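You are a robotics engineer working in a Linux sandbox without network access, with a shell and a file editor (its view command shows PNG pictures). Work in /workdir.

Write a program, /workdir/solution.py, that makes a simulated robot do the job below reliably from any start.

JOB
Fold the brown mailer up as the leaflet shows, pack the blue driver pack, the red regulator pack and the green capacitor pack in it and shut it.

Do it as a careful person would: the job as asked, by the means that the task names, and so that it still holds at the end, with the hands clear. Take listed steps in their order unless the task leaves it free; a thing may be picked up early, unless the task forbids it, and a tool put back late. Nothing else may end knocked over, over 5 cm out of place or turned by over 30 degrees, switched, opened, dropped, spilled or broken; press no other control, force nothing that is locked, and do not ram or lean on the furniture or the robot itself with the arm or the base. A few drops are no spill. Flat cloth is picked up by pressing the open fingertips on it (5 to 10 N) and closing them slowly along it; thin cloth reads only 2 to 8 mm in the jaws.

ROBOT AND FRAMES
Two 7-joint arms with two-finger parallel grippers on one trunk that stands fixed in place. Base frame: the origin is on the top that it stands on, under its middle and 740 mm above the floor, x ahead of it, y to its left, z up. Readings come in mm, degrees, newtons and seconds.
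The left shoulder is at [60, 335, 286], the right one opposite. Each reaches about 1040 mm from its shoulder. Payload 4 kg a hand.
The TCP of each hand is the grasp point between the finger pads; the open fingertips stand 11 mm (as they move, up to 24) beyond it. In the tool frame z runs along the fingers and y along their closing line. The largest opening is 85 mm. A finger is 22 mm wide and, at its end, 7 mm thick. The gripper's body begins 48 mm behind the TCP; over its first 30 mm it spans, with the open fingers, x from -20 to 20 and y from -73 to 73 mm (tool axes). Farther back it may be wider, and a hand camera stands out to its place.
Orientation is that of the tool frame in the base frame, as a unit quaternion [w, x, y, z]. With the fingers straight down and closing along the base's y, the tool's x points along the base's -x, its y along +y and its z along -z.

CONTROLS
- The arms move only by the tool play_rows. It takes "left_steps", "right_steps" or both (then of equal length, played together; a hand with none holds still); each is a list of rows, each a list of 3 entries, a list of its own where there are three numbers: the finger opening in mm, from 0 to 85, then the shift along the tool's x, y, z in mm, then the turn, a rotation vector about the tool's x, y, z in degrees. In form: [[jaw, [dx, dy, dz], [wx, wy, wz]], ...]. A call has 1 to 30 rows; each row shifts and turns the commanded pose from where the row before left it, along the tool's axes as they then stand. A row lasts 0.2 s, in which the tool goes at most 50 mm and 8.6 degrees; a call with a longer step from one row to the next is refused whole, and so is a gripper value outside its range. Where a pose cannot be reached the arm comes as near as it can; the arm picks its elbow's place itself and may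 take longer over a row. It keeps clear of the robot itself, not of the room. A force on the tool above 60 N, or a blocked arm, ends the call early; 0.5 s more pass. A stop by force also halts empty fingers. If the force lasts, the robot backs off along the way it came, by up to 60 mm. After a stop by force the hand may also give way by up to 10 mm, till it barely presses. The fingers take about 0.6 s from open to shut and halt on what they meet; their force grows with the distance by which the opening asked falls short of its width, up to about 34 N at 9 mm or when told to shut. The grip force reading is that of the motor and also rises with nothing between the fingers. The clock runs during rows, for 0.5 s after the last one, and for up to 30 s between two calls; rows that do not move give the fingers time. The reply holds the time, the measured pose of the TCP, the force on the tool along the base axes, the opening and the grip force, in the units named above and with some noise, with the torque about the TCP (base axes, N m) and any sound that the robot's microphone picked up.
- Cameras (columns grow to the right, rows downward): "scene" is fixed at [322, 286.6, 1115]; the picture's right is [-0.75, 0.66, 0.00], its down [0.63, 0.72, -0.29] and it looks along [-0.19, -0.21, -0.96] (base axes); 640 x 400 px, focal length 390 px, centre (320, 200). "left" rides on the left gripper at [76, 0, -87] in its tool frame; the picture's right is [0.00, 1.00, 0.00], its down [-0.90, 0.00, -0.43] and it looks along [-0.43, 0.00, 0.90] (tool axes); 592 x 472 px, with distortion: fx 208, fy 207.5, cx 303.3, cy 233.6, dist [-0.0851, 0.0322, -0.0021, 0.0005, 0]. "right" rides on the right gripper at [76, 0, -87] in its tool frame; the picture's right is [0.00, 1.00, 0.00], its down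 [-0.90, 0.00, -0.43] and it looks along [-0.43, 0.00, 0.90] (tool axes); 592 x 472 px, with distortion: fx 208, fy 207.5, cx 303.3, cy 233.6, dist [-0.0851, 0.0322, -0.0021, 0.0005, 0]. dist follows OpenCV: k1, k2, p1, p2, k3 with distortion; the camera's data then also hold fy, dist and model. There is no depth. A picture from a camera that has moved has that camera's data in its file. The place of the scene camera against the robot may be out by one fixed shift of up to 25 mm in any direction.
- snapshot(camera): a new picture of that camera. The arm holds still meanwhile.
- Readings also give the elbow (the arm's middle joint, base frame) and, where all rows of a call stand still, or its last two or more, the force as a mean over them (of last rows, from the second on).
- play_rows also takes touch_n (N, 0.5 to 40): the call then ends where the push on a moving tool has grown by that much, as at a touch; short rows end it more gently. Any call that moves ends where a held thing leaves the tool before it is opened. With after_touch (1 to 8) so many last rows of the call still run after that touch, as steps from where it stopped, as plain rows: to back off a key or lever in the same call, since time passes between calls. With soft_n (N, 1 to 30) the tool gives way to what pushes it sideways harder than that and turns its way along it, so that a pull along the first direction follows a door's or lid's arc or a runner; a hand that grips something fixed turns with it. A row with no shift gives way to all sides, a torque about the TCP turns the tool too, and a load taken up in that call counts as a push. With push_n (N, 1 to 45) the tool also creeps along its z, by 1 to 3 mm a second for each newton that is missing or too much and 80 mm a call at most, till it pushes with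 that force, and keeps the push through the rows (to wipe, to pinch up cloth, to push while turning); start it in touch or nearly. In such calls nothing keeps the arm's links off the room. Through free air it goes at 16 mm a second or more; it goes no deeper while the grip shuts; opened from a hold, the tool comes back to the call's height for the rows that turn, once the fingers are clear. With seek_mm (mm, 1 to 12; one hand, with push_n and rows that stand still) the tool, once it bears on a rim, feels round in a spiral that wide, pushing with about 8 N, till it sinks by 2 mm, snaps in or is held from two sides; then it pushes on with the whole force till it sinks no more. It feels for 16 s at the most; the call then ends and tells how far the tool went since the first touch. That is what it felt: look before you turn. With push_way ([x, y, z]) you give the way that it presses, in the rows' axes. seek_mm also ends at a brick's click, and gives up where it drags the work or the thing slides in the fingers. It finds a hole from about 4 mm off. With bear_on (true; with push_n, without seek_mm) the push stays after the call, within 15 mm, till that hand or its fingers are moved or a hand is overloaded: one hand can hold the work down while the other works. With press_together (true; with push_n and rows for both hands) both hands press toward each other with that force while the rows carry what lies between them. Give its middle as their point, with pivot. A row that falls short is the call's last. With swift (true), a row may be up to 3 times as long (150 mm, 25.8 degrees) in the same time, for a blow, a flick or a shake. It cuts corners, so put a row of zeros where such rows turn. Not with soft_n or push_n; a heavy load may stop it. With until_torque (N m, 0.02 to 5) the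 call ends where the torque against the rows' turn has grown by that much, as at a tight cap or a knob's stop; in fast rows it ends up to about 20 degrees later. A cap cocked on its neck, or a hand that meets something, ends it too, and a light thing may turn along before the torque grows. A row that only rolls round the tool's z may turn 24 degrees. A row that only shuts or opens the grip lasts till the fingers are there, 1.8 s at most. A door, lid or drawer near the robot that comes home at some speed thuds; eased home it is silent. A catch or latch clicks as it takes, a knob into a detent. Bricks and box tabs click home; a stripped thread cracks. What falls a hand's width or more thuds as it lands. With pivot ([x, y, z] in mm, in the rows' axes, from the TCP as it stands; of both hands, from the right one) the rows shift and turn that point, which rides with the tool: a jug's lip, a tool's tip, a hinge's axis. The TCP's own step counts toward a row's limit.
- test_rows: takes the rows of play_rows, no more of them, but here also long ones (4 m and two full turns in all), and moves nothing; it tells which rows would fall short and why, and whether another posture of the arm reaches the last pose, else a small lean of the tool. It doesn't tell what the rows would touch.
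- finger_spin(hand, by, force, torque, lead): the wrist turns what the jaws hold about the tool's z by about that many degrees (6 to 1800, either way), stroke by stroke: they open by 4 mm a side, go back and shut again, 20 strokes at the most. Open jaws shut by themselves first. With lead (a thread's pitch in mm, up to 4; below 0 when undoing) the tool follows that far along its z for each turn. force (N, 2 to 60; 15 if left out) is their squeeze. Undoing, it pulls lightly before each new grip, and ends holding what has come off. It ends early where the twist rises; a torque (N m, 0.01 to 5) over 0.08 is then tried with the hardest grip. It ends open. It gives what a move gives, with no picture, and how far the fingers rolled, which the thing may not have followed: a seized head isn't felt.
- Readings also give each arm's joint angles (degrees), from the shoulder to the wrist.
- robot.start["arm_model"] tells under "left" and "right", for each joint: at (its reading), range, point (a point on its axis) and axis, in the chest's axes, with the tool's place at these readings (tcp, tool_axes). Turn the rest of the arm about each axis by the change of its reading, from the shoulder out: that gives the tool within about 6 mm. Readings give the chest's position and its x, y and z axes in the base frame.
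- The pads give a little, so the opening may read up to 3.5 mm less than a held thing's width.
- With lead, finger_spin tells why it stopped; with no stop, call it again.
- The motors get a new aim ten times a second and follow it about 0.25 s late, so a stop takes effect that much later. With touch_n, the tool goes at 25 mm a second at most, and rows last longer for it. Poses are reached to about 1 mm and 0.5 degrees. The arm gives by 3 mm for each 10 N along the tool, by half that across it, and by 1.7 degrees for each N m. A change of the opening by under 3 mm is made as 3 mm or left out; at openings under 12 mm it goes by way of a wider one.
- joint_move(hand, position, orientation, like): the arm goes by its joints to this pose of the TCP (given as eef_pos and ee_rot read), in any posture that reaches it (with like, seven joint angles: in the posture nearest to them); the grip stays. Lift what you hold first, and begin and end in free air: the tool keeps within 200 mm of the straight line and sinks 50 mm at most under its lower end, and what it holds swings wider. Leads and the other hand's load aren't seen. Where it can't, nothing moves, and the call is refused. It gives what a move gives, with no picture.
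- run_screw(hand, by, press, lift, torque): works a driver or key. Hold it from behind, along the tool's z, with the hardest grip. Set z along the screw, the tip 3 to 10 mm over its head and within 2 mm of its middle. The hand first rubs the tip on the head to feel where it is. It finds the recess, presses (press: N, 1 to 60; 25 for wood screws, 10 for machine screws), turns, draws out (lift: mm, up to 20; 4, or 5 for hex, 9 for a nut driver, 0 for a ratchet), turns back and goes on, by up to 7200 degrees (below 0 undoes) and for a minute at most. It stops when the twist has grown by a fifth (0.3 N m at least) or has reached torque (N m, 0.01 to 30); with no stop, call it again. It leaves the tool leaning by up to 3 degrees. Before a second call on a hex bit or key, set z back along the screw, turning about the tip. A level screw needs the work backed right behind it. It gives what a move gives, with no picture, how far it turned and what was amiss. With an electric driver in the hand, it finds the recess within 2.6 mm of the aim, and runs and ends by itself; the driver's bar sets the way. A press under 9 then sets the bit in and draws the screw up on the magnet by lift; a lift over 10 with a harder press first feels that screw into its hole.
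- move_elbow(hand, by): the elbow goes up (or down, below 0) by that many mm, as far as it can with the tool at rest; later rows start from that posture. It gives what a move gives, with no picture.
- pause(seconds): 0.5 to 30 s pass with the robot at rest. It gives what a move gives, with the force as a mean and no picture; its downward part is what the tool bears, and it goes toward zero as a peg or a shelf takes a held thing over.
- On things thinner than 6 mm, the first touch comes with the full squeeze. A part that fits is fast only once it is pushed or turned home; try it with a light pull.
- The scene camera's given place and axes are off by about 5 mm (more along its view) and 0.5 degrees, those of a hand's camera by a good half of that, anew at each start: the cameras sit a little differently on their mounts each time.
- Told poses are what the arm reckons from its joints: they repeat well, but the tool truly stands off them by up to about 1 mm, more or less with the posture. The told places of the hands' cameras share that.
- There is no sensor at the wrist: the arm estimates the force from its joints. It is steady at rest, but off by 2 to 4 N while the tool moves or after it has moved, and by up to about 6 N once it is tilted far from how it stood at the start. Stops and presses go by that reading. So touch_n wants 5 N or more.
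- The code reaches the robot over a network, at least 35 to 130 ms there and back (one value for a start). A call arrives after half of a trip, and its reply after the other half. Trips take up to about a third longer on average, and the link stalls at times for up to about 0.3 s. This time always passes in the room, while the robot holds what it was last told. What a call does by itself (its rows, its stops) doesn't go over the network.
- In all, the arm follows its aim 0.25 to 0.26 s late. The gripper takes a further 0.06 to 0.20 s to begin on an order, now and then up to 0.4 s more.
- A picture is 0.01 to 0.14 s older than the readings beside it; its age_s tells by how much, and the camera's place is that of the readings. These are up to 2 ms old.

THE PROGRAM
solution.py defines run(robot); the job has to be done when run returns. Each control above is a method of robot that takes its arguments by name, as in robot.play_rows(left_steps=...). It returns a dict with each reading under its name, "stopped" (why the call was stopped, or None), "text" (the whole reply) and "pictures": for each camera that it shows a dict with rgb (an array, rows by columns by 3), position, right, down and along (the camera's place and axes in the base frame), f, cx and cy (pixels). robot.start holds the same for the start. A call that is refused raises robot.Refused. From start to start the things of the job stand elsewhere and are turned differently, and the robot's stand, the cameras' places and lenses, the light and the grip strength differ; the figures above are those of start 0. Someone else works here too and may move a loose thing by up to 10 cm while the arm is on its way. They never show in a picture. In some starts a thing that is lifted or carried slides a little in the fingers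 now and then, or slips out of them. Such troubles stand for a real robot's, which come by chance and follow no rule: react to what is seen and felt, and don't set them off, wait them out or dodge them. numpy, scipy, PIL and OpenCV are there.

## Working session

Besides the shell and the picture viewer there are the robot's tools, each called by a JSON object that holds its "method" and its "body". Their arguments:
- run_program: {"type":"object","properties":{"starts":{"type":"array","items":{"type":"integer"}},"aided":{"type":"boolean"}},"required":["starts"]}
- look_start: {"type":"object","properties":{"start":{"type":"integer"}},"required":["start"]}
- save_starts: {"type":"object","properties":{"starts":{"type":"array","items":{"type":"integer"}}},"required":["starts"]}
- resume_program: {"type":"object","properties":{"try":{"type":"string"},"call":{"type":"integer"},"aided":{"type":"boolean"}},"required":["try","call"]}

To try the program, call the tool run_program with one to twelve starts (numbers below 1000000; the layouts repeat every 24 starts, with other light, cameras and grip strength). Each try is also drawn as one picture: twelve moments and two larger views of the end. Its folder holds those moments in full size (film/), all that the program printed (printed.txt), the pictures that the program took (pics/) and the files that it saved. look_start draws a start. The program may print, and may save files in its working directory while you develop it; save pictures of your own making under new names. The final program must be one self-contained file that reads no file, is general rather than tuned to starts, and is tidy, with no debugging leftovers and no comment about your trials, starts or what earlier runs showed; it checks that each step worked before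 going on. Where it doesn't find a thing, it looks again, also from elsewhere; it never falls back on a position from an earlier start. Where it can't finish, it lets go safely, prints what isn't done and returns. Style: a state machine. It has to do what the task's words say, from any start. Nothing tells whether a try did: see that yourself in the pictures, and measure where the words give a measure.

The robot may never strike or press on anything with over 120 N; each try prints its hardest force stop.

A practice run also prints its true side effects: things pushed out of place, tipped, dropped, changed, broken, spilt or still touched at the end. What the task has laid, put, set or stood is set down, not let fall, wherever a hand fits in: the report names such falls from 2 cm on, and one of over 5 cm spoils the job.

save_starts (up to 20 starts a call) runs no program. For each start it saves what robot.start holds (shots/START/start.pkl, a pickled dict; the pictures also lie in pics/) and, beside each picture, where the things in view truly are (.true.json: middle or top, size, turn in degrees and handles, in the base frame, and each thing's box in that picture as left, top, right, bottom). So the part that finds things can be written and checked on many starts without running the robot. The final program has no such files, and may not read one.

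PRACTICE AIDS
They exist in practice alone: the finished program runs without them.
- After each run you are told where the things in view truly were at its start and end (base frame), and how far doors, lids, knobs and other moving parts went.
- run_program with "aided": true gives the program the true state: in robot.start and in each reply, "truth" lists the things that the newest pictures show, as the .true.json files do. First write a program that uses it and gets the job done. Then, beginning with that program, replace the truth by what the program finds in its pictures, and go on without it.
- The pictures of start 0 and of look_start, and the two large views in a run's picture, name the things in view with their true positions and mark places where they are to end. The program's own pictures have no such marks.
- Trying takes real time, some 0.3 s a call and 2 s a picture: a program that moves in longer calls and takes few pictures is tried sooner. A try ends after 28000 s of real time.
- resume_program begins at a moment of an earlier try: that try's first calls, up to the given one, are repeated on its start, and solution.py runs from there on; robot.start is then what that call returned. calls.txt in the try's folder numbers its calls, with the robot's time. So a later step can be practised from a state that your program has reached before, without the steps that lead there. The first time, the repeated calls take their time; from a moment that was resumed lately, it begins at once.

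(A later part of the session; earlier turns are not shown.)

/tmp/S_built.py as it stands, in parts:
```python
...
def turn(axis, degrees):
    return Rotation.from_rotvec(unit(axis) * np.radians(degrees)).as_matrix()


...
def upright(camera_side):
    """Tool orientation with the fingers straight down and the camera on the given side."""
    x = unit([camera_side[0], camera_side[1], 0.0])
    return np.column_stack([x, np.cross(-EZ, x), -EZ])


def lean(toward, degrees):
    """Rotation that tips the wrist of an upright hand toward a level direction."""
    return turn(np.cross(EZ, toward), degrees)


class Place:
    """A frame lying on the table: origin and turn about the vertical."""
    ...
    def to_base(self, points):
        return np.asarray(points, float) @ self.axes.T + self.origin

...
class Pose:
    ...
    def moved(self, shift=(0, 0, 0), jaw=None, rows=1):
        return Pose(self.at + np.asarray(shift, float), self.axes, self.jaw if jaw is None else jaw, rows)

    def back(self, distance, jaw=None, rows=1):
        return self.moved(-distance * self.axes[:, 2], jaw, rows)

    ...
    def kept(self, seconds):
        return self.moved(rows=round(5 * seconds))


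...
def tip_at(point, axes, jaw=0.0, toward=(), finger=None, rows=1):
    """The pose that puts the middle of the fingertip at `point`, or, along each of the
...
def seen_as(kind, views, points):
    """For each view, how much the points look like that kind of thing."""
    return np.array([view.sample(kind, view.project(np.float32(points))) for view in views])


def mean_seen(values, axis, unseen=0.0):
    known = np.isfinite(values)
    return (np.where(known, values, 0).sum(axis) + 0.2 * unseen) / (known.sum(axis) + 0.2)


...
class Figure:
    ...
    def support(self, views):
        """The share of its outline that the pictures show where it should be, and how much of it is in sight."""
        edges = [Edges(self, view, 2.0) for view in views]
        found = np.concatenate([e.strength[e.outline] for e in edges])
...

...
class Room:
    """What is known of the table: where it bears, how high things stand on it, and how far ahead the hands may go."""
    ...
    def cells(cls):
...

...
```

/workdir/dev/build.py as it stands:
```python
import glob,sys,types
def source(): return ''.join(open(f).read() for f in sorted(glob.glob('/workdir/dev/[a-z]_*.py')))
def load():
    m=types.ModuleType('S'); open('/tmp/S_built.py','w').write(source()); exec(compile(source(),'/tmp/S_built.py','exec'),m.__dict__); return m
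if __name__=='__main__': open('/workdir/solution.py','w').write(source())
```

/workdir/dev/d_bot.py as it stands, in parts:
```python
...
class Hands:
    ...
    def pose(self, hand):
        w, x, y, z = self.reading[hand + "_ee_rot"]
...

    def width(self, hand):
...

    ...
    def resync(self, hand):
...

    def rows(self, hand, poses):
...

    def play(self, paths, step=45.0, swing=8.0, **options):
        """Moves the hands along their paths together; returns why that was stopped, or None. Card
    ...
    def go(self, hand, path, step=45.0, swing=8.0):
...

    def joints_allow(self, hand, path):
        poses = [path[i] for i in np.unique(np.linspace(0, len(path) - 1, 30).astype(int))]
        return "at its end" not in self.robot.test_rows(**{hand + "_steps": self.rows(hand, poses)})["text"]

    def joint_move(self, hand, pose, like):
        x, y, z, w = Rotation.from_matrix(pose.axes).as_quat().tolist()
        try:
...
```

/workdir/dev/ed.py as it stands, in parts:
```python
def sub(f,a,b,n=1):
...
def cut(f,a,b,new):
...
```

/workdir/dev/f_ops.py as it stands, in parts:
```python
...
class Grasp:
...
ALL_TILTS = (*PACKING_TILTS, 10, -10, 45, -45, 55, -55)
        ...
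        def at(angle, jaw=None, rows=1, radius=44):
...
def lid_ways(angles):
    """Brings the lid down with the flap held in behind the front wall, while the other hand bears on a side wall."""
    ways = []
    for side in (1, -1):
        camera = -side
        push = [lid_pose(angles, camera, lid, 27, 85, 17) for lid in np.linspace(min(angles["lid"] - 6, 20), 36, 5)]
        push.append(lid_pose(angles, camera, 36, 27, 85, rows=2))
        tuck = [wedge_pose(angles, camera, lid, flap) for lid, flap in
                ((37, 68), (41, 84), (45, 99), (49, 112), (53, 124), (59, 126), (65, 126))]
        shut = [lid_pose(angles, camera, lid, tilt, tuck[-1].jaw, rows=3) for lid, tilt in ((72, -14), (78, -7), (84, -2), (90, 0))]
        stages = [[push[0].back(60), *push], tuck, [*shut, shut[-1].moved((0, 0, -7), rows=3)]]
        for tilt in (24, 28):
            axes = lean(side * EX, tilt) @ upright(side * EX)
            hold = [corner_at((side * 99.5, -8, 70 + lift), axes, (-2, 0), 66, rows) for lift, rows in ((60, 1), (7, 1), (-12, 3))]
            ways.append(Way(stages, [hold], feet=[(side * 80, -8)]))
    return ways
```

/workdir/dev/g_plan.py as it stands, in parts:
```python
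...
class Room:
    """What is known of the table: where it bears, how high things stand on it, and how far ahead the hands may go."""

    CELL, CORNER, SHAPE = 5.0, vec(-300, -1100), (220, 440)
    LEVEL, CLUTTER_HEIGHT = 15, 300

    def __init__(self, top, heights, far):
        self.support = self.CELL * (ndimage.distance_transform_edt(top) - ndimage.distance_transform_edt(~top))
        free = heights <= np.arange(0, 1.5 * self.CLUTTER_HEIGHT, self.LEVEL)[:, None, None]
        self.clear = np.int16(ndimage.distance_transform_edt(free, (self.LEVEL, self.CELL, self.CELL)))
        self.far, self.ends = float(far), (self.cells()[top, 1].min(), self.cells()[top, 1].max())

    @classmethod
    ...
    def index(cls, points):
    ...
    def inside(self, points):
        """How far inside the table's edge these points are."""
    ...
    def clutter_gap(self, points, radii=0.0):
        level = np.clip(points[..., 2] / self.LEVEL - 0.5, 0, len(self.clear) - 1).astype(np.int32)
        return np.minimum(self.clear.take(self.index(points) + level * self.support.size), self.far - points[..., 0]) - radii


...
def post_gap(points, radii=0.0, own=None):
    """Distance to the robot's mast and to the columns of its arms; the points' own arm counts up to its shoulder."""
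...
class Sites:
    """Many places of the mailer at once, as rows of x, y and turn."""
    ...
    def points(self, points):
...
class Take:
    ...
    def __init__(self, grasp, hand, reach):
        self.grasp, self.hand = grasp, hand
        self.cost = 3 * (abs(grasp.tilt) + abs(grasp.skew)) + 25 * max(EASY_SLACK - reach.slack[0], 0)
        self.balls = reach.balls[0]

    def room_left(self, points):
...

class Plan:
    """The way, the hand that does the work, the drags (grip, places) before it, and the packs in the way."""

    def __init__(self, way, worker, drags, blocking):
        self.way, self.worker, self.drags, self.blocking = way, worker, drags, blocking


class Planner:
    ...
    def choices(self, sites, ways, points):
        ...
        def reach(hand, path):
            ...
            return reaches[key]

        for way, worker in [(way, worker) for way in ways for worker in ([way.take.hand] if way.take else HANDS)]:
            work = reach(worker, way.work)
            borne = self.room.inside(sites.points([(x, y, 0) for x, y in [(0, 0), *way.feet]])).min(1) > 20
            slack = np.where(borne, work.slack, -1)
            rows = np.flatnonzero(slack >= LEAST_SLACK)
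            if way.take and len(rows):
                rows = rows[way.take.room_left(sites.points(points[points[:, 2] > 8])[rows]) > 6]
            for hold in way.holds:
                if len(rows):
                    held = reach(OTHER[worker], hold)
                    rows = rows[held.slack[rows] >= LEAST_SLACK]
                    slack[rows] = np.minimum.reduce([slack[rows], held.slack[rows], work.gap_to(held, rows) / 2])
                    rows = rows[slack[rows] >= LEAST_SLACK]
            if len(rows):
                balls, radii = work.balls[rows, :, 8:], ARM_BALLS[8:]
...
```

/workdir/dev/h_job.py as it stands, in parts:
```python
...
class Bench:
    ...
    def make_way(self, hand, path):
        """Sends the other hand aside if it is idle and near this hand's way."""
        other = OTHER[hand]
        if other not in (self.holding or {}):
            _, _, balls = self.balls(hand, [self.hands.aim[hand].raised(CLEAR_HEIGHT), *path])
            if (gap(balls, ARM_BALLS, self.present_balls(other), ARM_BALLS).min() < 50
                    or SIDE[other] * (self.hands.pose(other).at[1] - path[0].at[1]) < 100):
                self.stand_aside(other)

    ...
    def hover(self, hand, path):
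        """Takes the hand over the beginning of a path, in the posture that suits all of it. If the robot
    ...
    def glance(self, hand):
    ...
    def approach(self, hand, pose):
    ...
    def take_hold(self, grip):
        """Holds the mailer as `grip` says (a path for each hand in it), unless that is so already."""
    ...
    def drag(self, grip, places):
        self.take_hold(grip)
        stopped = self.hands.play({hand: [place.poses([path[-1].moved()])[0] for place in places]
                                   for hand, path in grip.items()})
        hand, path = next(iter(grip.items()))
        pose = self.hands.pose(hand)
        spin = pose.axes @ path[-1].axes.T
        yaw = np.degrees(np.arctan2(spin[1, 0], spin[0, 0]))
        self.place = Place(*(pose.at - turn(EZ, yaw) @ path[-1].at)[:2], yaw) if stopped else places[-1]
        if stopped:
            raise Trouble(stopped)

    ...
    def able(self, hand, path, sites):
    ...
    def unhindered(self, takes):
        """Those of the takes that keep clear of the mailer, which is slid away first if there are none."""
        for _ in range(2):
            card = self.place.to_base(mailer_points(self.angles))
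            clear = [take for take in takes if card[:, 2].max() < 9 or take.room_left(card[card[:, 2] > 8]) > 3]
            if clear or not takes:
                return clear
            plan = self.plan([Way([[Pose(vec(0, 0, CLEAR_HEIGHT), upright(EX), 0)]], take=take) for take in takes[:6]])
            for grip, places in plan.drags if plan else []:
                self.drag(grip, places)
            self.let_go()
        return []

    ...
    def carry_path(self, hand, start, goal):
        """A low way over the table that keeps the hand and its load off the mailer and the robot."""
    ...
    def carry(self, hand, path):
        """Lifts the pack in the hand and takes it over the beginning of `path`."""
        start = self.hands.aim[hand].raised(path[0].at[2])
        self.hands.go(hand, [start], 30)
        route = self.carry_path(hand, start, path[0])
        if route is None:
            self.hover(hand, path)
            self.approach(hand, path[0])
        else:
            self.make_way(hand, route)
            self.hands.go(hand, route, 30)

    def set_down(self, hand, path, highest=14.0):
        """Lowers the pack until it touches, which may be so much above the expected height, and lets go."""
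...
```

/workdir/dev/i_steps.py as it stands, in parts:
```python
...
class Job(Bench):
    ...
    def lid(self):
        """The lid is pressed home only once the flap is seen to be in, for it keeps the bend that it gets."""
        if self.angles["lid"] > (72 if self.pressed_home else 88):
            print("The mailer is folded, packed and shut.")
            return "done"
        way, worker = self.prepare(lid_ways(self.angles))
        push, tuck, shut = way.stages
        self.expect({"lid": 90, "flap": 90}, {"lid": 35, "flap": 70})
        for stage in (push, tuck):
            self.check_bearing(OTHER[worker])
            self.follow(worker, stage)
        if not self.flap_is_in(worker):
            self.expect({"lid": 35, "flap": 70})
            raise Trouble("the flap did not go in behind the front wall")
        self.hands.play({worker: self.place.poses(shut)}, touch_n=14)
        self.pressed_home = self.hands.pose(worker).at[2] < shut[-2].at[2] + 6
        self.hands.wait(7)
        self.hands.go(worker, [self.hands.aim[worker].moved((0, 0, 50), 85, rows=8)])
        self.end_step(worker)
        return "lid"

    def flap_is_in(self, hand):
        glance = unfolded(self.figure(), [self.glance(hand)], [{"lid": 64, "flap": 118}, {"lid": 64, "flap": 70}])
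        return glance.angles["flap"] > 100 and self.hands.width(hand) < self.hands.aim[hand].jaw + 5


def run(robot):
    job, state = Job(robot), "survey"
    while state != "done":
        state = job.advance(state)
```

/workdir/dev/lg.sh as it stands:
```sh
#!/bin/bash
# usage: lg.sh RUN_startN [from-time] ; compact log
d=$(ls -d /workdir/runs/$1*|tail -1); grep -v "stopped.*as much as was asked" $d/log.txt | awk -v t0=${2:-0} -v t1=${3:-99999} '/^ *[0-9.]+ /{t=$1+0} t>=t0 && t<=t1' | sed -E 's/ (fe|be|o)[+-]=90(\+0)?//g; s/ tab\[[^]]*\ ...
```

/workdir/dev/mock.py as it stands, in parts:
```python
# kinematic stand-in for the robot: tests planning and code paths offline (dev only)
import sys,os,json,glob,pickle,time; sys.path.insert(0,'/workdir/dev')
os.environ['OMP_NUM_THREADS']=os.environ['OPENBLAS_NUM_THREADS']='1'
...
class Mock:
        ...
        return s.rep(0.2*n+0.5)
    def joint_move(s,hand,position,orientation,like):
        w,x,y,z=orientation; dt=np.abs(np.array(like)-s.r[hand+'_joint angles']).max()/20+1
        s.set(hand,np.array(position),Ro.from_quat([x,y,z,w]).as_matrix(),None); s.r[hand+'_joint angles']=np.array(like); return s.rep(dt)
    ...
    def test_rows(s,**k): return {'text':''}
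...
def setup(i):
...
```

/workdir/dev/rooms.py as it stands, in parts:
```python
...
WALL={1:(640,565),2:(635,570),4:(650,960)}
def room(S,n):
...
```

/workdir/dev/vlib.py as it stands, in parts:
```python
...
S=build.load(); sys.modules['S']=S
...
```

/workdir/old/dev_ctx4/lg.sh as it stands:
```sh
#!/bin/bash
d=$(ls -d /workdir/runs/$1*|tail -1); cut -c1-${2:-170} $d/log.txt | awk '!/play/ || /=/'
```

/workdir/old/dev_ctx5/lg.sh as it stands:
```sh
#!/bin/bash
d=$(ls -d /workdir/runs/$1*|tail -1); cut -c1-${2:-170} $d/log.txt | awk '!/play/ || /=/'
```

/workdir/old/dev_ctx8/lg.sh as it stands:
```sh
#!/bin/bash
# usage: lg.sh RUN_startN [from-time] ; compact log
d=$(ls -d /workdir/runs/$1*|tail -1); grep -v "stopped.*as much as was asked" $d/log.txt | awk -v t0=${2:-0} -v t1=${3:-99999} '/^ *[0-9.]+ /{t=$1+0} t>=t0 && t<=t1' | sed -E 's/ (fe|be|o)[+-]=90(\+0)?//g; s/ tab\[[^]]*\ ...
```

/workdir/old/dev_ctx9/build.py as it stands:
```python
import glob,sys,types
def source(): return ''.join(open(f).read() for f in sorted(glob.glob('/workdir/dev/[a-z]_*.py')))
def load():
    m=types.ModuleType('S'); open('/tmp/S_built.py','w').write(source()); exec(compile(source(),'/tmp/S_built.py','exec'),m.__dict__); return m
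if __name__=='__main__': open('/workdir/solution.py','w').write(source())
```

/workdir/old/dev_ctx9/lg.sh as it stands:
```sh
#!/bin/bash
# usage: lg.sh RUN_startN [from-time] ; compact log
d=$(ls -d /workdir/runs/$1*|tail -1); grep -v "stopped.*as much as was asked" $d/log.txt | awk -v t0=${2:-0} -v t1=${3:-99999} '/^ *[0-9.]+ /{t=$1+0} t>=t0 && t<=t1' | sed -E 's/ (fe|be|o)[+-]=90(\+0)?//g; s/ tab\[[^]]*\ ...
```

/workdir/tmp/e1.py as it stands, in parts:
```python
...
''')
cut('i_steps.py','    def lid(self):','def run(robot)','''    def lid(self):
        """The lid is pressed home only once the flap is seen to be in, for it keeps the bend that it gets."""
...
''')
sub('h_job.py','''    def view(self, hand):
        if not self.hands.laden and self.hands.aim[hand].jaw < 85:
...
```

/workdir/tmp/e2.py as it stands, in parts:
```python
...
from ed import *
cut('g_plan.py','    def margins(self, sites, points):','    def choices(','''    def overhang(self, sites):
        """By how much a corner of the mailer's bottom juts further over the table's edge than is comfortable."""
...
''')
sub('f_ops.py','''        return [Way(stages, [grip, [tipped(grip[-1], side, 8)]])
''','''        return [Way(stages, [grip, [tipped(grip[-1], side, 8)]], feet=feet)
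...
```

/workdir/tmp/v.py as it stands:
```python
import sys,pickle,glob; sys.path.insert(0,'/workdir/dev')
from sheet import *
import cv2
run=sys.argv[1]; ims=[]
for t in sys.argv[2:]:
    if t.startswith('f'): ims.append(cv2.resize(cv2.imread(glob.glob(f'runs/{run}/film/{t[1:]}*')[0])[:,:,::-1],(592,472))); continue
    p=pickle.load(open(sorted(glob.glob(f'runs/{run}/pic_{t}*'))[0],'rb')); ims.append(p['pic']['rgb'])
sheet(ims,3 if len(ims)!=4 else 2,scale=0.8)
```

```bash
cd /workdir; W=220 dev/lg.sh 055_start166 0 863 | grep -v "heard\|confirm\|inspect" | cut -c1-200 | tail -42; ls runs/055_start166/film; dev/py tmp/v.py 055_start166 f09 f10 f11
```

```text
  0.0 == survey  |196,-93,2 y76 t0| 
   survey (-0.9 -0.3 -0.4) red(-1.2 -0.2 +0.8) green(-2.0 +0.4 +1.4) blue(+0.2 -0.4 +0.6) far 640.0
 43.8 == make_room  |196,-93,2 y76 t0| 
   pick 67 green right tilt -45 skew 0 (-0.0 +0.4 +0.4) > (+0.7 +0.8 -0.1) w68.9
 82.8 == make_room  |196,-93,2 y76 t0| 
   pick 95 blue right tilt 45 skew 0 (-0.8 +0.6 +0.6) > (-1.1 -0.2 +0.2) w39.2
109.4 == make_room  |196,-93,2 y76 t0| 
   plan 0s: ('way 2 by right', [], [])
174.2 == front_wall  |195,-92,2 y76 t0| F=91 fe-=-31 fe+=-31
   plan 1s: ('way 5 by right', [(['left'], '(213.9, -91.6, 210.6)')], [])
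272.6 == back_wall  |211,-90,2 y-149 t0| F=91 B=70 L=-18 T=1 fe-=-31 fe+=-31 w+=1
   plan 1s: ('way 1 by right', [(['right'], '(209.4, -109.4, 143.2)')], [])
362.9 == ears  |211,-109,2 y144 t0| F=88 B=63 L=-18 T=1 fe-=91 be-=86 fe+=-31 i+=1 
   plan 1s: ('way 0 by left', [(['right'], '(230.1, 130.9, 68.6)')], [])
455.6 == ears  |230,133,2 y69 t0| F=88 B=63 L=-19 T=1 fe-=91 be-=85 be+=89 i+=1 
   plan 0s: ('way 1 by left', [(['left'], '(228.2, 92.9, 54.2)')], [])
542.3 == ears  |223,94,2 y56 t0| F=88 B=89 L=-19 fe-=91 be-=86 t+=90 i+=90 
   plan 1s: ('way 0 by right', [(['left'], '(261.7, 313.5, 93.9)')], [])
638.5 == ears  |261,313,2 y94 t0| F=89 B=89 L=-18 t-=84 i-=95 t+=90 i+=90 
   plan 0s: ('way 0 by left', [(['left'], '(261.7, -46.8, 94.2)')], [])
   pick 681 red left tilt 33 skew 0 (-0.8 +1.4 +0.3) > (-0.7 -0.6 +0.3) w45.9
   packed red True [-31.   9.  14.] y-90 t 0
706.1 == packs  |263,-48,2 y94 t0| F=89 B=89 L=-18 t-=84 i-=95 t+=90 i+=90 
   plan 0s: ('way 0 by right', [], [])
   pick 723 green right tilt -20 skew 0 (+0.5 +2.7 +0.1) > (-0.3 +0.8 -0.1) w35.1
   >>735 right hand out of reach, approached as far as the arm can: row 1 (row 1: the arm would meet the other arm; short by 4.0 mm and 0.0 degrees)
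!! Trouble with packing: the pack did not get down to its place
734.7 == recover R[28 -0 132] F[-0 -1 0] g35 |263,-48,2 y94 t0| 
781.9 == packs  |263,-48,2 y94 t0| F=89 B=89 L=-18 t-=84 i-=95 t+=90 i+=90 
   plan 1s: ('way 2 by right', [], [])
   pick 801 green right tilt -20 skew 0 (-0.0 +0.9 +0.2) > (-0.1 +1.6 +0.3) w35.1
   packed green True [28.  2. 14.] y-90 t 0
834.7 == packs  |263,-48,2 y94 t0| F=89 B=89 L=-18 t-=84 i-=95 t+=90 i+=90 
   plan 0s: ('way 3 by right', [], [])
   pick 846 blue right tilt -20 skew 0 (+24.1 -47.3 -7.6) > (+22.9 -44.2 -7.7) w0.0
!! Trouble with packing: the fingers do not have the blue pack
846.4 == recover R[-436 57 34] F[-1 -2 -1] g0 |263,-48,2 y94 t0| 
00_0s.png
01_39s.png
02_96s.png
03_163s.png
04_245s.png
05_343s.png
06_479s.png
07_671s.png
08_923s.png
09_1081s.png
10_1263s.png
11_1416s.png
```

View /workdir/tmp/a.png

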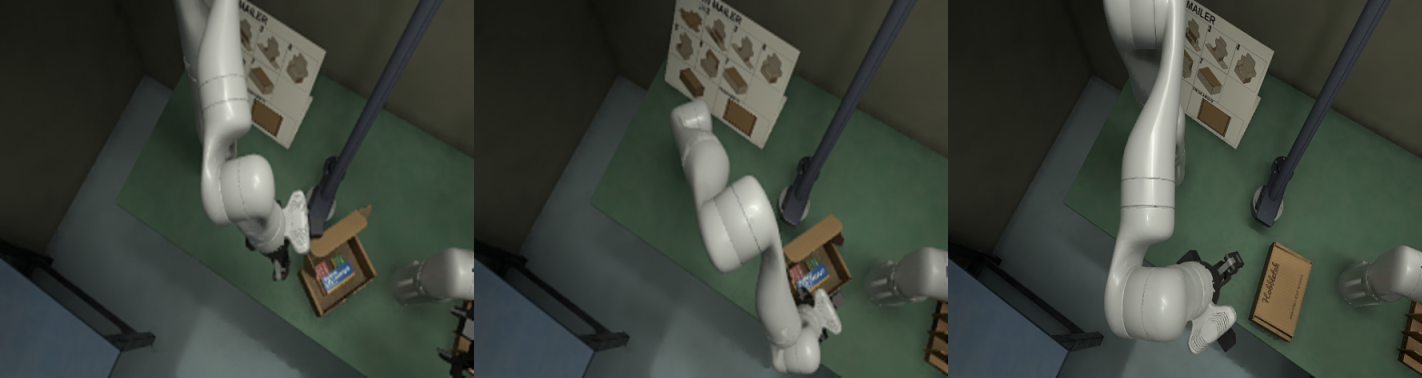

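```bash
cd /workdir; grep -h "other arm" runs/05*/log.txt | sed 's/another posture.*//' | cut -c1-190 | head -30; grep -l "other arm" runs/05*/log.txt; dev/py - <<'EOF'
from vlib import *
for f in sorted(glob.glob('/workdir/runs/05[05]_*/room.pkl')):
    r=pickle.load(open(f,'rb')); c=S.Room.cells(); top=r.support>0; print(f.split('/')[-2],c[top,0].min(),c[top,0].max(),r.far,r.ends)
EOF
tail -22 runs/055_start150/calls.txt | tr '\n' ';'; echo;  tail -22 runs/055_start151/calls.txt | tr '\n' ';'
```

```text
   stopped 458: stopped in row 2 (left hand): the arm was blocked (arm near the other arm); the commanded pose is now the measured one
!! Trouble with the front wall: stopped in row 2 (left hand): the arm was blocked (arm near the other arm); the commanded pose is now the measured one
   >>474 right hand out of reach, approached as far as the arm can: row 26 (row 26: the arm would meet the other arm; short by 4.0 mm and 1.0 degrees)
   >>735 right hand out of reach, approached as far as the arm can: row 1 (row 1: the arm would meet the other arm; short by 4.0 mm and 0.0 degrees)
   test [ 68.  10.  -3.  91.   1.  79. -67.] right hand would fall short: row 11, 12 (row 11: the arm would meet the other arm; short by 22.0 mm and 14.0 degrees; 
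   >>1308 right hand out of reach, approached as far as the arm can: row 1 (row 1: the arm would meet the other arm; short by 5.0 mm and 3.0 degrees)
   test [ 74.  19.   0.  78.  -0.  82. -70.] right hand would fall short: row 9, 10 (row 9: the arm would meet the other arm; short by 22.0 mm and 14.0 degrees; 
   >>1380 right hand out of reach, approached as far as the arm can: row 16 (row 16: the arm would meet the other arm; short by 4.0 mm and 2.0 degrees)
runs/050_start122/log.txt
runs/055_start149/log.txt
runs/055_start166/log.txt
050_start120 -300.0 315.0 645.0 (np.float64(-420.0), np.float64(1095.0))
050_start121 -60.0 640.0 640.0 (np.float64(-1100.0), np.float64(570.0))
050_start122 -60.0 640.0 640.0 (np.float64(-1100.0), np.float64(570.0))
050_start123 -295.0 410.0 740.0 (np.float64(-720.0), np.float64(1080.0))
050_start124 -65.0 640.0 640.0 (np.float64(-820.0), np.float64(975.0))
050_start125 -240.0 460.0 790.0 (np.float64(-770.0), np.float64(1025.0))
050_start126 -290.0 410.0 740.0 (np.float64(-620.0), np.float64(1095.0))
050_start127 -290.0 410.0 740.0 (np.float64(-720.0), np.float64(1080.0))
050_start129 -290.0 410.0 740.0 (np.float64(-625.0), np.float64(1095.0))
050_start130 -300.0 360.0 690.0 (np.float64(-475.0), np.float64(1095.0))
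050_start136 -300.0 365.0 695.0 (np.float64(-570.0), np.float64(1095.0))
050_start142 -300.0 315.0 645.0 (np.float64(-620.0), np.float64(1095.0))
055_start144 -300.0 315.0 645.0 (np.float64(-425.0), np.float64(1095.0))
055_start145 -60.0 640.0 640.0 (np.float64(-1100.0), np.float64(570.0))
055_start147 -290.0 410.0 740.0 (np.float64(-720.0), np.float64(1075.0))
055_start148 -70.0 640.0 640.0 (np.float64(-825.0), np.float64(975.0))
055_start149 -245.0 460.0 790.0 (np.float64(-770.0), np.float64(1025.0))
055_start150 -295.0 410.0 740.0 (np.float64(-620.0), np.float64(1095.0))
055_start151 -290.0 410.0 740.0 (np.float64(-720.0), np.float64(1080.0))
055_start166 -300.0 310.0 640.0 (np.float64(-620.0), np.float64(1095.0))
336 851.7 s snapshot;337 853.7 s play_rows;338 856.9 s play_rows;339 864.5 s joint_move;340 864.6 s test_rows;341 866.4 s play_rows;342 866.5 s snapshot;343 868.1 s play_rows;344 871.8 s play_rows;345 877.1 s play_rows;346 877.2 s snapshot;347 881.2 s play_rows;348 888.8 s pause;349 891.0 s play_rows;350 892.6 s play_rows;351 897.9 s joint_move;352 901.9 s play_rows;353 908.3 s joint_move;354 915.1 s joint_move;355 916.7 s play_rows;356 916.8 s snapshot;357 916.9 s snapshot;
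323 819.9 s test_rows;324 820.1 s snapshot;325 821.8 s play_rows;326 825.5 s play_rows;327 829.4 s play_rows;328 830.2 s play_rows;329 832.1 s play_rows;330 832.2 s snapshot;331 834.3 s play_rows;332 835.2 s play_rows;333 838.2 s play_rows;334 845.9 s pause;335 848.1 s play_rows;336 850.0 s play_rows;337 855.2 s joint_move;338 857.0 s play_rows;339 859.0 s play_rows;340 865.4 s joint_move;341 872.3 s joint_move;342 873.8 s play_rows;343 874.0 s snapshot;344 874.1 s snapshot;
```

```bash
cd /workdir; grep -H "   test " runs/04[5-9]*/log.txt runs/05*/log.txt | sed -E 's/runs\///; s/\/log.txt: *test \[[^]]*\]//; s/; another posture.*//; s/ \(1 is at the shoulder\)//' | cut -c1-170 | awk '{k=$0; sub(/^[^ ]* /,"",k); if(!(k in s)){s[k]=1; print}}' | head -40; grep -h ">>.*out of reach" runs/05*/log.txt | cut -c1-170
```

```text
050_start123 left hand would fall short: row 3 (row 3: joint 6 at its end; short by 8.0 mm and 2.0 degrees
050_start123 left hand would fall short: row 3 (row 3: joint 3, 6 at its end; short by 6.0 mm and 1.0 degrees
050_start123 left hand would fall short: row 3 (row 3: joint 6 at its end; short by 9.0 mm and 2.0 degrees
050_start123 left hand would fall short: row 3 (row 3: joint 6 at its end; short by 5.0 mm and 1.0 degrees
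050_start123 left hand would fall short: row 3 (row 3: joint 6 at its end; short by 6.0 mm and 1.0 degrees
050_start123 left hand would fall short: row 3 (row 3: joint 6 at its end; short by 8.0 mm and 1.0 degrees
055_start145 left hand would fall short: row 2, 3, 4, 7 (row 2: joint 6 at its end; short by 15.0 mm and 2.0 degrees
055_start145 left hand would fall short: row 2, 3, 4, 7 (row 2: joint 6 at its end; short by 13.0 mm and 2.0 degrees
055_start145 left hand would fall short: row 2, 3, 4, 7 (row 2: joint 3, 6 at its end; short by 13.0 mm and 2.0 degrees
055_start148 right hand would fall short: row 10 (row 10: the arm is stretched; short by 8.0 mm and 1.0 degrees; no clear posture reaches the last pose from here; it does
055_start166 right hand would fall short: row 11, 12 (row 11: the arm would meet the other arm; short by 22.0 mm and 14.0 degrees
055_start166 right hand would fall short: row 9, 10 (row 9: the arm would meet the other arm; short by 22.0 mm and 14.0 degrees
   >>635 right hand out of reach, approached as far as the arm can: row 5 (row 5: the arm would meet the robot's body; short by 19.0 mm and 0.0 degrees)
   >>636 right hand out of reach, approached as far as the arm can: row 5 (row 5: the arm would meet the robot's body; short by 38.0 mm and 0.0 degrees)
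   >>638 right hand out of reach, approached as far as the arm can: row 5 (row 5: the arm would meet the robot's body; short by 38.0 mm and 0.0 degrees)
   >>640 right hand out of reach, approached as far as the arm can: row 5 (row 5: the arm would meet the robot's body; short by 38.0 mm and 0.0 degrees)
   >>641 right hand out of reach, approached as far as the arm can: row 5 (row 5: the arm would meet the robot's body; short by 38.0 mm and 0.0 degrees)
   >>643 right hand out of reach, approached as far as the arm can: row 5 (row 5: the arm would meet the robot's body; short by 38.0 mm and 0.0 degrees)
   >>728 left hand out of reach, approached as far as the arm can: row 11 (row 11: joint 6, 7 at its end (1 is at the shoulder); short by 8.0 mm and 2.0 degrees)
   >>474 right hand out of reach, approached as far as the arm can: row 26 (row 26: the arm would meet the other arm; short by 4.0 mm and 1.0 degrees)
   >>735 right hand out of reach, approached as far as the arm can: row 1 (row 1: the arm would meet the other arm; short by 4.0 mm and 0.0 degrees)
   >>1308 right hand out of reach, approached as far as the arm can: row 1 (row 1: the arm would meet the other arm; short by 5.0 mm and 3.0 degrees)
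   >>1380 right hand out of reach, approached as far as the arm can: row 16 (row 16: the arm would meet the other arm; short by 4.0 mm and 2.0 degrees)
```

```bash
cd /workdir; cat > tmp/e3.py <<'EOF'
import sys; sys.path.insert(0,'/workdir/dev')
from ed import *
# descent of a take as a swept volume
cut('g_plan.py','        self.balls = reach.balls[0]\n','class Plan:','''        self.balls = reach.balls[0, reach.lowest]

    def room_left(self, points):
        """Least distance from the hand, on its way straight down, to each set of the mailer's points."""
        balls = np.column_stack([self.balls, np.sqrt(55 ** 2 - ARM_BALLS ** 2)])
        swept = np.vstack([balls + vec(0, 0, rise, 0) for rise in np.arange(0, points[..., 2].max() + 15, 15)])
        apart, _ = cKDTree(swept).query(np.concatenate([points, 0 * points[..., :1]], -1), distance_upper_bound=80)
        return apart.min(-1) - 55


''')
sub('g_plan.py','[rows]) > 6]','[rows]) > 13]')
sub('h_job.py','take.room_left(card[card[:, 2] > 8]) > 3]','take.room_left(card[card[:, 2] > 8]) > 8]')
# nothing behind the robot
sub('g_plan.py','LEVEL, CLUTTER_HEIGHT = 15, 300','LEVEL, CLUTTER_HEIGHT, BEHIND = 15, 300, -200.0')
sub('g_plan.py','''        return np.minimum(self.clear.take(self.index(points) + level * self.support.size), self.far - points[..., 0]) - radii
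''','''        ends = np.minimum(self.far - points[..., 0], points[..., 0] - self.BEHIND)
        return np.minimum(self.clear.take(self.index(points) + level * self.support.size), ends) - radii
''')
# any real shortfall refuses a path
cut('d_bot.py','    def joints_allow(','    def joint_move','''    def joints_allow(self, hand, path):
        poses = [path[i] for i in np.unique(np.linspace(0, len(path) - 1, 30).astype(int))]
        text = self.robot.test_rows(**{hand + "_steps": self.rows(hand, poses)})["text"]
        return all(float(miss) <= 4 for miss in re.findall(r"short by ([\\d.]+) mm", text))

''')
sub('h_job.py','ARM_BALLS).min() < 50\n','ARM_BALLS).min() < 100\n')
sub('h_job.py','''        self.take_hold(grip)
        stopped = self.hands.play({hand: [place.poses([path[-1].moved()])[0] for place in places]
                                   for hand, path in grip.items()})
        hand, path = next(iter(grip.items()))
''','''        self.take_hold(grip)
        slides = {hand: [place.poses([path[-1].moved()])[0] for place in places] for hand, path in grip.items()}
        hand, path = next(iter(grip.items()))
        self.make_way(hand, slides[hand])
        stopped = self.hands.play(slides)
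''')
sub('h_job.py','''        route = self.carry_path(hand, start, path[0])
        if route is None:
            self.hover(hand, path)
            self.approach(hand, path[0])
        else:
            self.make_way(hand, route)
            self.hands.go(hand, route, 30)
''','''        route = self.carry_path(hand, start, path[0])
        if route:
            self.make_way(hand, route + path[1:2])
        if route and self.hands.joints_allow(hand, route + path[1:2]):
            self.hands.go(hand, route, 30)
        else:
            self.hover(hand, path)
            self.approach(hand, path[0])
''')
# lid
cut('i_steps.py','        self.hands.play({worker: self.place.poses(shut)}, touch_n=14)','        self.hands.go(worker, [self.hands.aim[worker].moved((0, 0, 50)','''        self.hands.play({worker: self.place.poses(shut)}, touch_n=14)
        self.hands.play({worker: [self.hands.aim[worker].kept(6)]}, push_n=22)
        self.hands.resync(worker)
        self.pressed_home = self.hands.pose(worker).at[2] < shut[-1].at[2] + 3
''')
cut('i_steps.py','    def flap_is_in','def run(robot)','''    def flap_is_in(self, hand):
        """A flap that has missed juts out over the front wall and forces the fingers apart."""
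        ahead = self.place.to_base(list(product(range(-60, 61, 5), (-72, -78, -84), [WALL])))
        jutting = mean_seen(seen_as("card", [self.glance(hand)], ahead), None) > 0.3
        return not jutting and self.hands.width(hand) < self.hands.aim[hand].jaw + 6


''')
sub('f_ops.py','stages = [[push[0].back(60), *push], tuck, [*shut, shut[-1].moved((0, 0, -7), rows=3)]]','stages = [[push[0].back(60), *push], tuck, shut]')
EOF
python3 tmp/e3.py; cat dev/rooms.py | head -40; cat > tmp/aw.py <<'EOF'
import mock,pickle,glob,sys,numpy as np,collections
from mock import S
from itertools import product
class G(S.Grasp):
    def __init__(s,name,camera,tilt,skew=0,by_ends=False,roll=0):
        s.name,s.tilt,s.skew,s.width=name,tilt,skew,S.PACKS[name][0 if by_ends else 1]
        axes=S.turn(S.EZ,90*by_ends)@S.lean(S.EY,roll)@S.lean(S.EX,tilt)@S.upright(camera*S.EX)
        s.shut=S.tip_at(S.vec(0,0,8 if not roll else 2),axes,s.width,toward=(-S.EZ,)).moved(jaw=0,rows=4)
        wide=min(85,s.width+30+abs(skew))
        s.take=S.Place(0,0,skew).poses([s.shut.moved((0,0,70),wide),s.shut.moved(jaw=wide),s.shut])
def sets(n):
    C=(1,-1)
    return [('pack',[G(n,c,t) for c in C for t in S.PACKING_TILTS]),('tilt',[G(n,c,t) for c in C for t in S.ALL_TILTS[5:]]),
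     ('ends',[G(n,c,t,0,True) for c in C for t in S.ALL_TILTS] if n!='blue' else []),
     ('roll15',[G(n,c,t,0,False,r) for c in C for t in S.ALL_TILTS for r in (15,-15)]),
     ('skew20',[G(n,c,t,k) for c in C for t in S.ALL_TILTS[:9] for k in (20,-20)]),
     ('skew38lo',[G(n,c,t,k) for c in C for t in S.ALL_TILTS[:7] for k in (38,-38)]),
     ('skew38hi',[G(n,c,t,k) for c in C for t in S.ALL_TILTS[7:] for k in (38,-38,20,-20)]),]
SETS={n:sets(n) for n in S.PACKS}; R=np.random.default_rng(0); tot=collections.Counter(); out=[]
for i in range(24):
    m,j=mock.setup(i); cnt=collections.Counter()
    fs=[f for f in glob.glob('/workdir/runs/05[05]_*/room.pkl') if int(f.split('start')[1].split('/')[0])%24==i]
    if fs: j.room=pickle.load(open(fs[-1],'rb'))
    for n,p in j.loose.items():
        a=R.uniform(0,360,60); d=R.uniform(40,100,60); rows=np.column_stack([p.x+d*S.cos(a),p.y+d*S.sin(a),p.yaw+R.uniform(-10,10,60)])
        sites=S.Sites(rows); hx,hy,_=S.PACKS[n]/2; pts=sites.points([(x,y,5) for x in(-hx,0,hx) for y in(-hy,hy)])
        ok=(j.room.inside(pts).min(1)>0)&(S.post_gap(pts).min(1)>5)&(j.room.clutter_gap(pts).min(1)>0); rows=rows[ok]
        for tag,gs in SETS[n]:
            if not len(rows) or not gs: continue
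            sl=np.max([j.able(h,g.take,S.Sites(rows)) for g in gs for h in S.HANDS],0); cnt[tag]+=int((sl>=6).sum()); rows=rows[sl<6]
        cnt['none']+=len(rows); out+=[(i,n,*r) for r in rows]
    print(i,bool(fs),dict(+cnt)); tot+=cnt
print(tot); pickle.dump(out,open('/workdir/tmp/none.pkl','wb'))
EOF
dev/py tmp/aw.py
```

```text
# hand-made table maps per layout (dev only)
import numpy as np
EDGE={0:(315,-410),3:(435,-745),5:(470,-760),6:(410,-625),7:(405,-715),8:(360,-470),9:(410,-615),10:(365,-465),11:(460,-760),12:(410,-555),13:(415,-520),14:(425,-610),15:(455,-670),16:(365,-570),17:(470,-615),18:(460,-505),19:(410,-520),20:(365,-570),21:(515,-700),22:(315,-605),23:(375,-570)}
WALL={1:(640,565),2:(635,570),4:(650,960)}
def room(S,n):
    n%=24; c=S.Room.cells(); x,y=c[...,0],c[...,1]
    if n in EDGE:
        e,r=EDGE[n]; top=(x<e)&(x>e-710)&(y>r)
        cl=((y>r+1130)&(x<e-100))|((x<min(-10,e-440))&(y<r+470))|(x<e-710)
        return S.Room(top,cl*300,e+330)
    e,l=WALL[n]; top=(x<e)&(x>e-700)&(y<l)
    def box(cx,cy,a,b,yaw):
        p=S.Place(cx,cy,yaw).from_base(c); return (abs(p[...,0])<a/2+5)&(abs(p[...,1])<b/2+5)
    L={1:(475,315,-79),2:(428,330,-85),4:(512,729,-93)}[n]; d=l-960
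    cl=box(L[0],L[1],420,193,L[2])|box(e-168,-428+d,420,193,-90)|box(e-450,-330+d,340,160,-90)|(y>l+150)
    return S.Room(top,cl*300,e)Traceback (most recent call last):
  File "/workdir/tmp/aw.py", line 23, in <module>
    if fs: j.room=pickle.load(open(fs[-1],'rb'))
                  ~~~~~~~~~~~^^^^^^^^^^^^^^^^^^^
ModuleNotFoundError: No module named 'S'
```

```bash
cd /workdir; sed -i 's/^from mock import S$/from mock import S; sys.modules["S"]=S/' tmp/aw.py; time dev/py tmp/aw.py
```

```text
0 True {'pack': 89, 'tilt': 10, 'roll15': 3, 'none': 9, 'ends': 18, 'skew20': 2}
1 True {'pack': 132, 'tilt': 11, 'roll15': 14, 'skew20': 4, 'skew38lo': 4, 'skew38hi': 3, 'none': 3}
2 True {'pack': 73, 'tilt': 9, 'roll15': 24, 'skew20': 4, 'skew38lo': 11, 'skew38hi': 11, 'none': 8, 'ends': 6}
3 True {'pack': 165, 'tilt': 15}
4 True {'pack': 169, 'ends': 2}
5 True {'pack': 154, 'tilt': 7, 'roll15': 13, 'skew38hi': 2}
6 True {'pack': 122, 'tilt': 22, 'ends': 16}
7 True {'pack': 154, 'tilt': 11, 'ends': 1}
8 False {'pack': 105, 'tilt': 10, 'roll15': 10, 'skew38lo': 2, 'skew38hi': 3, 'none': 14, 'ends': 2}
9 True {'pack': 140, 'tilt': 10, 'roll15': 1, 'skew20': 1, 'ends': 1}
10 True {'pack': 105, 'tilt': 18, 'roll15': 9, 'skew20': 3, 'skew38hi': 6, 'none': 3, 'ends': 20}
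11 False {'pack': 151, 'tilt': 12, 'ends': 10}
12 False {'pack': 132, 'tilt': 6, 'none': 2, 'ends': 16, 'roll15': 4, 'skew20': 3, 'skew38hi': 1}
13 False {'pack': 139, 'none': 2, 'tilt': 7, 'ends': 15, 'skew38lo': 3}
14 False {'pack': 93, 'tilt': 14, 'roll15': 6, 'skew20': 3, 'skew38hi': 4, 'ends': 7}
15 False {'pack': 156, 'tilt': 7}
16 True {'pack': 120, 'none': 13, 'tilt': 9, 'roll15': 2, 'skew20': 1}
17 False {'pack': 147, 'tilt': 13, 'skew20': 1}
18 False {'pack': 138, 'tilt': 5, 'ends': 2, 'roll15': 2, 'skew38hi': 2}
19 False {'pack': 138, 'tilt': 8, 'ends': 13}
20 False {'pack': 83, 'tilt': 27, 'roll15': 2, 'skew38hi': 1, 'none': 13, 'ends': 21}
21 False {'pack': 160, 'tilt': 4, 'ends': 1}
22 True {'pack': 93, 'tilt': 37, 'roll15': 7, 'skew20': 3, 'skew38lo': 2, 'skew38hi': 6, 'none': 3, 'ends': 18}
23 False {'pack': 132, 'tilt': 7, 'ends': 2, 'skew20': 1, 'skew38hi': 1}
Counter({'pack': 3090, 'tilt': 279, 'ends': 171, 'roll15': 97, 'none': 70, 'skew38hi': 40, 'skew20': 26, 'skew38lo': 22})
real	0m15.836s
user	0m15.065s
sys	0m0.744s
```

```bash
cd /workdir; for d in runs/050_* runs/055_*; do echo "$(basename $d) $(grep -o '== [a-z_]*' $d/log.txt | awk '{print substr($2,1,2)}' | tr '\n' ' ')"; done; for s in 145 147 148 149 150 151 166; do grep -h "heard" runs/055_start$s/log.txt | tr '\n' ' '; echo; done;  W=200 dev/lg.sh 055_start145 0 530 | grep -v "confirm\|plan"
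```

```text
050_start120 su ma 
050_start121 su ma ma 
050_start122 su ma re ma ma re ma ma fr re fr ba ea ea ea ea pa pa pa fl wi wi li li en 
050_start123 su ma fr re ba re ba re ba re ba ba ea ea ea ea pa pa pa fl wi wi li li li li li li li li li li li li li li en 
050_start124 su ma 
050_start125 su ma fr ba ea re re re re re re en 
050_start126 su ma ma fr ba ea ea ea ea pa pa pa fl wi wi li li li li li li li li li li li li li li en 
050_start127 su ma fr ba ea ea ea ea re ea re ea re ea re ea re ea re ea en 
050_start129 su ma fr ba ea ea ea ea pa pa pa fl wi wi li li li li li li li li li li li li li li en 
050_start130 su ma ma fr ba ea ea ea ea pa re re re re re re en 
050_start136 su ma ma ma fr ba ea ea ea ea pa pa re pa pa fl wi wi li re li li li li li li en 
050_start142 su re ma ma ma fr ba ea ea ea ea pa pa pa fl wi wi li en 
055_start144 su re ma ma fr fr fr ba ea ea re re re re re en 
055_start145 su ma ma fr ba ea ea ea ea ea re pa re pa re pa pa pa pa fl wi re wi wi re li re li en 
055_start147 su ma fr re ba ba ea ea ea ea pa pa pa fl wi wi li en 
055_start148 su ma fr ba ea ea ea ea pa re en 
055_start149 su ma fr ba ea ea ea re si ea pa pa re pa re pa re re pa re pa en 
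055_start150 su ma ma fr ba ea ea ea ea pa pa pa fl wi wi li en 
055_start151 su ma fr ba ea ea ea ea pa pa pa fl wi wi li en 
055_start166 su ma ma ma fr ba ea ea ea ea pa re pa pa re pa pa fl wi re wi re wi re wi wi li re li en 
   >>596 heard: click, click    >>760 heard: click, click 
   >>410 heard: click, click    >>473 heard: click, click 
   >>540 heard: click, click    >>640 heard: click, click 
   >>421 heard: click, click    >>540 heard: click, click 
   >>442 heard: click, click    >>507 heard: click, click 
   >>392 heard: click, click    >>458 heard: click, click 
   >>520 heard: click, click    >>608 heard: click, click 
  0.0 == survey  |133,-49,2 y-87 t0| 
   survey (+0.2 -1.0 -0.1) red(+0.0 -0.9 -0.7) green(-1.2 -1.3 +1.1) blue(-0.9 -1.0 +1.2) far 640.0
 46.7 == make_room  |133,-49,2 y-87 t0| 
   pick 72 blue left tilt 20 skew -38 (+2.1 -5.0 +36.2) > (+2.3 -4.5 +35.9) w40.5
 90.3 == make_room  |133,-49,2 y-87 t0| 
   pick 106 red right tilt 10 skew 0 (+0.0 +1.1 +0.3) > (-1.8 -0.4 +0.4) w45.9
   inspect 2 views 1s (-0.6 -0.5 +0.4) sup0.99/522 F=90+1 fe-=-26+0 fe+=-26-1
248.9 == front_wall  |311,-148,2 y3 t0| F=90 fe-=-26 fe+=-26 be+=1 i+=1 
   inspect 2 views 1s (+0.4 -0.0 +0.5) sup0.97/462 B=69+1 L=-17-0
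344.5 == back_wall  |311,-315,2 y3 t0| F=90 B=69 L=-17 T=1 fe-=-25 w-=1 fe+=-26 be+=0 i+=1
   inspect 2 views 1s (-0.4 -0.4 +0.5) sup0.98/505 fe+=89+0 be+=85+1
440.1 == ears  |334,-296,2 y78 t0| F=88 B=63 L=-17 T=1 fe-=-25 i-=1 fe+=89 be+=85 i+=1
   inspect 2 views 1s (-0.1 -0.7 -0.3) sup1.00/513 be-=86+1
529.7 == ears  |353,-156,2 y102 t0| F=88 B=61 L=-17 T=1 be-=86 i-=1 fe+=89 be+=85 i+=1
   stopped 588: stopped in row 4 (right hand): the held thing left the tool
   >>596 heard: click, click
   inspect 2 views 2s (-0.9 -1.1 -0.2) sup0.99/424 F=88-1 B=89+1 t-=90-0 i-=89+1
```

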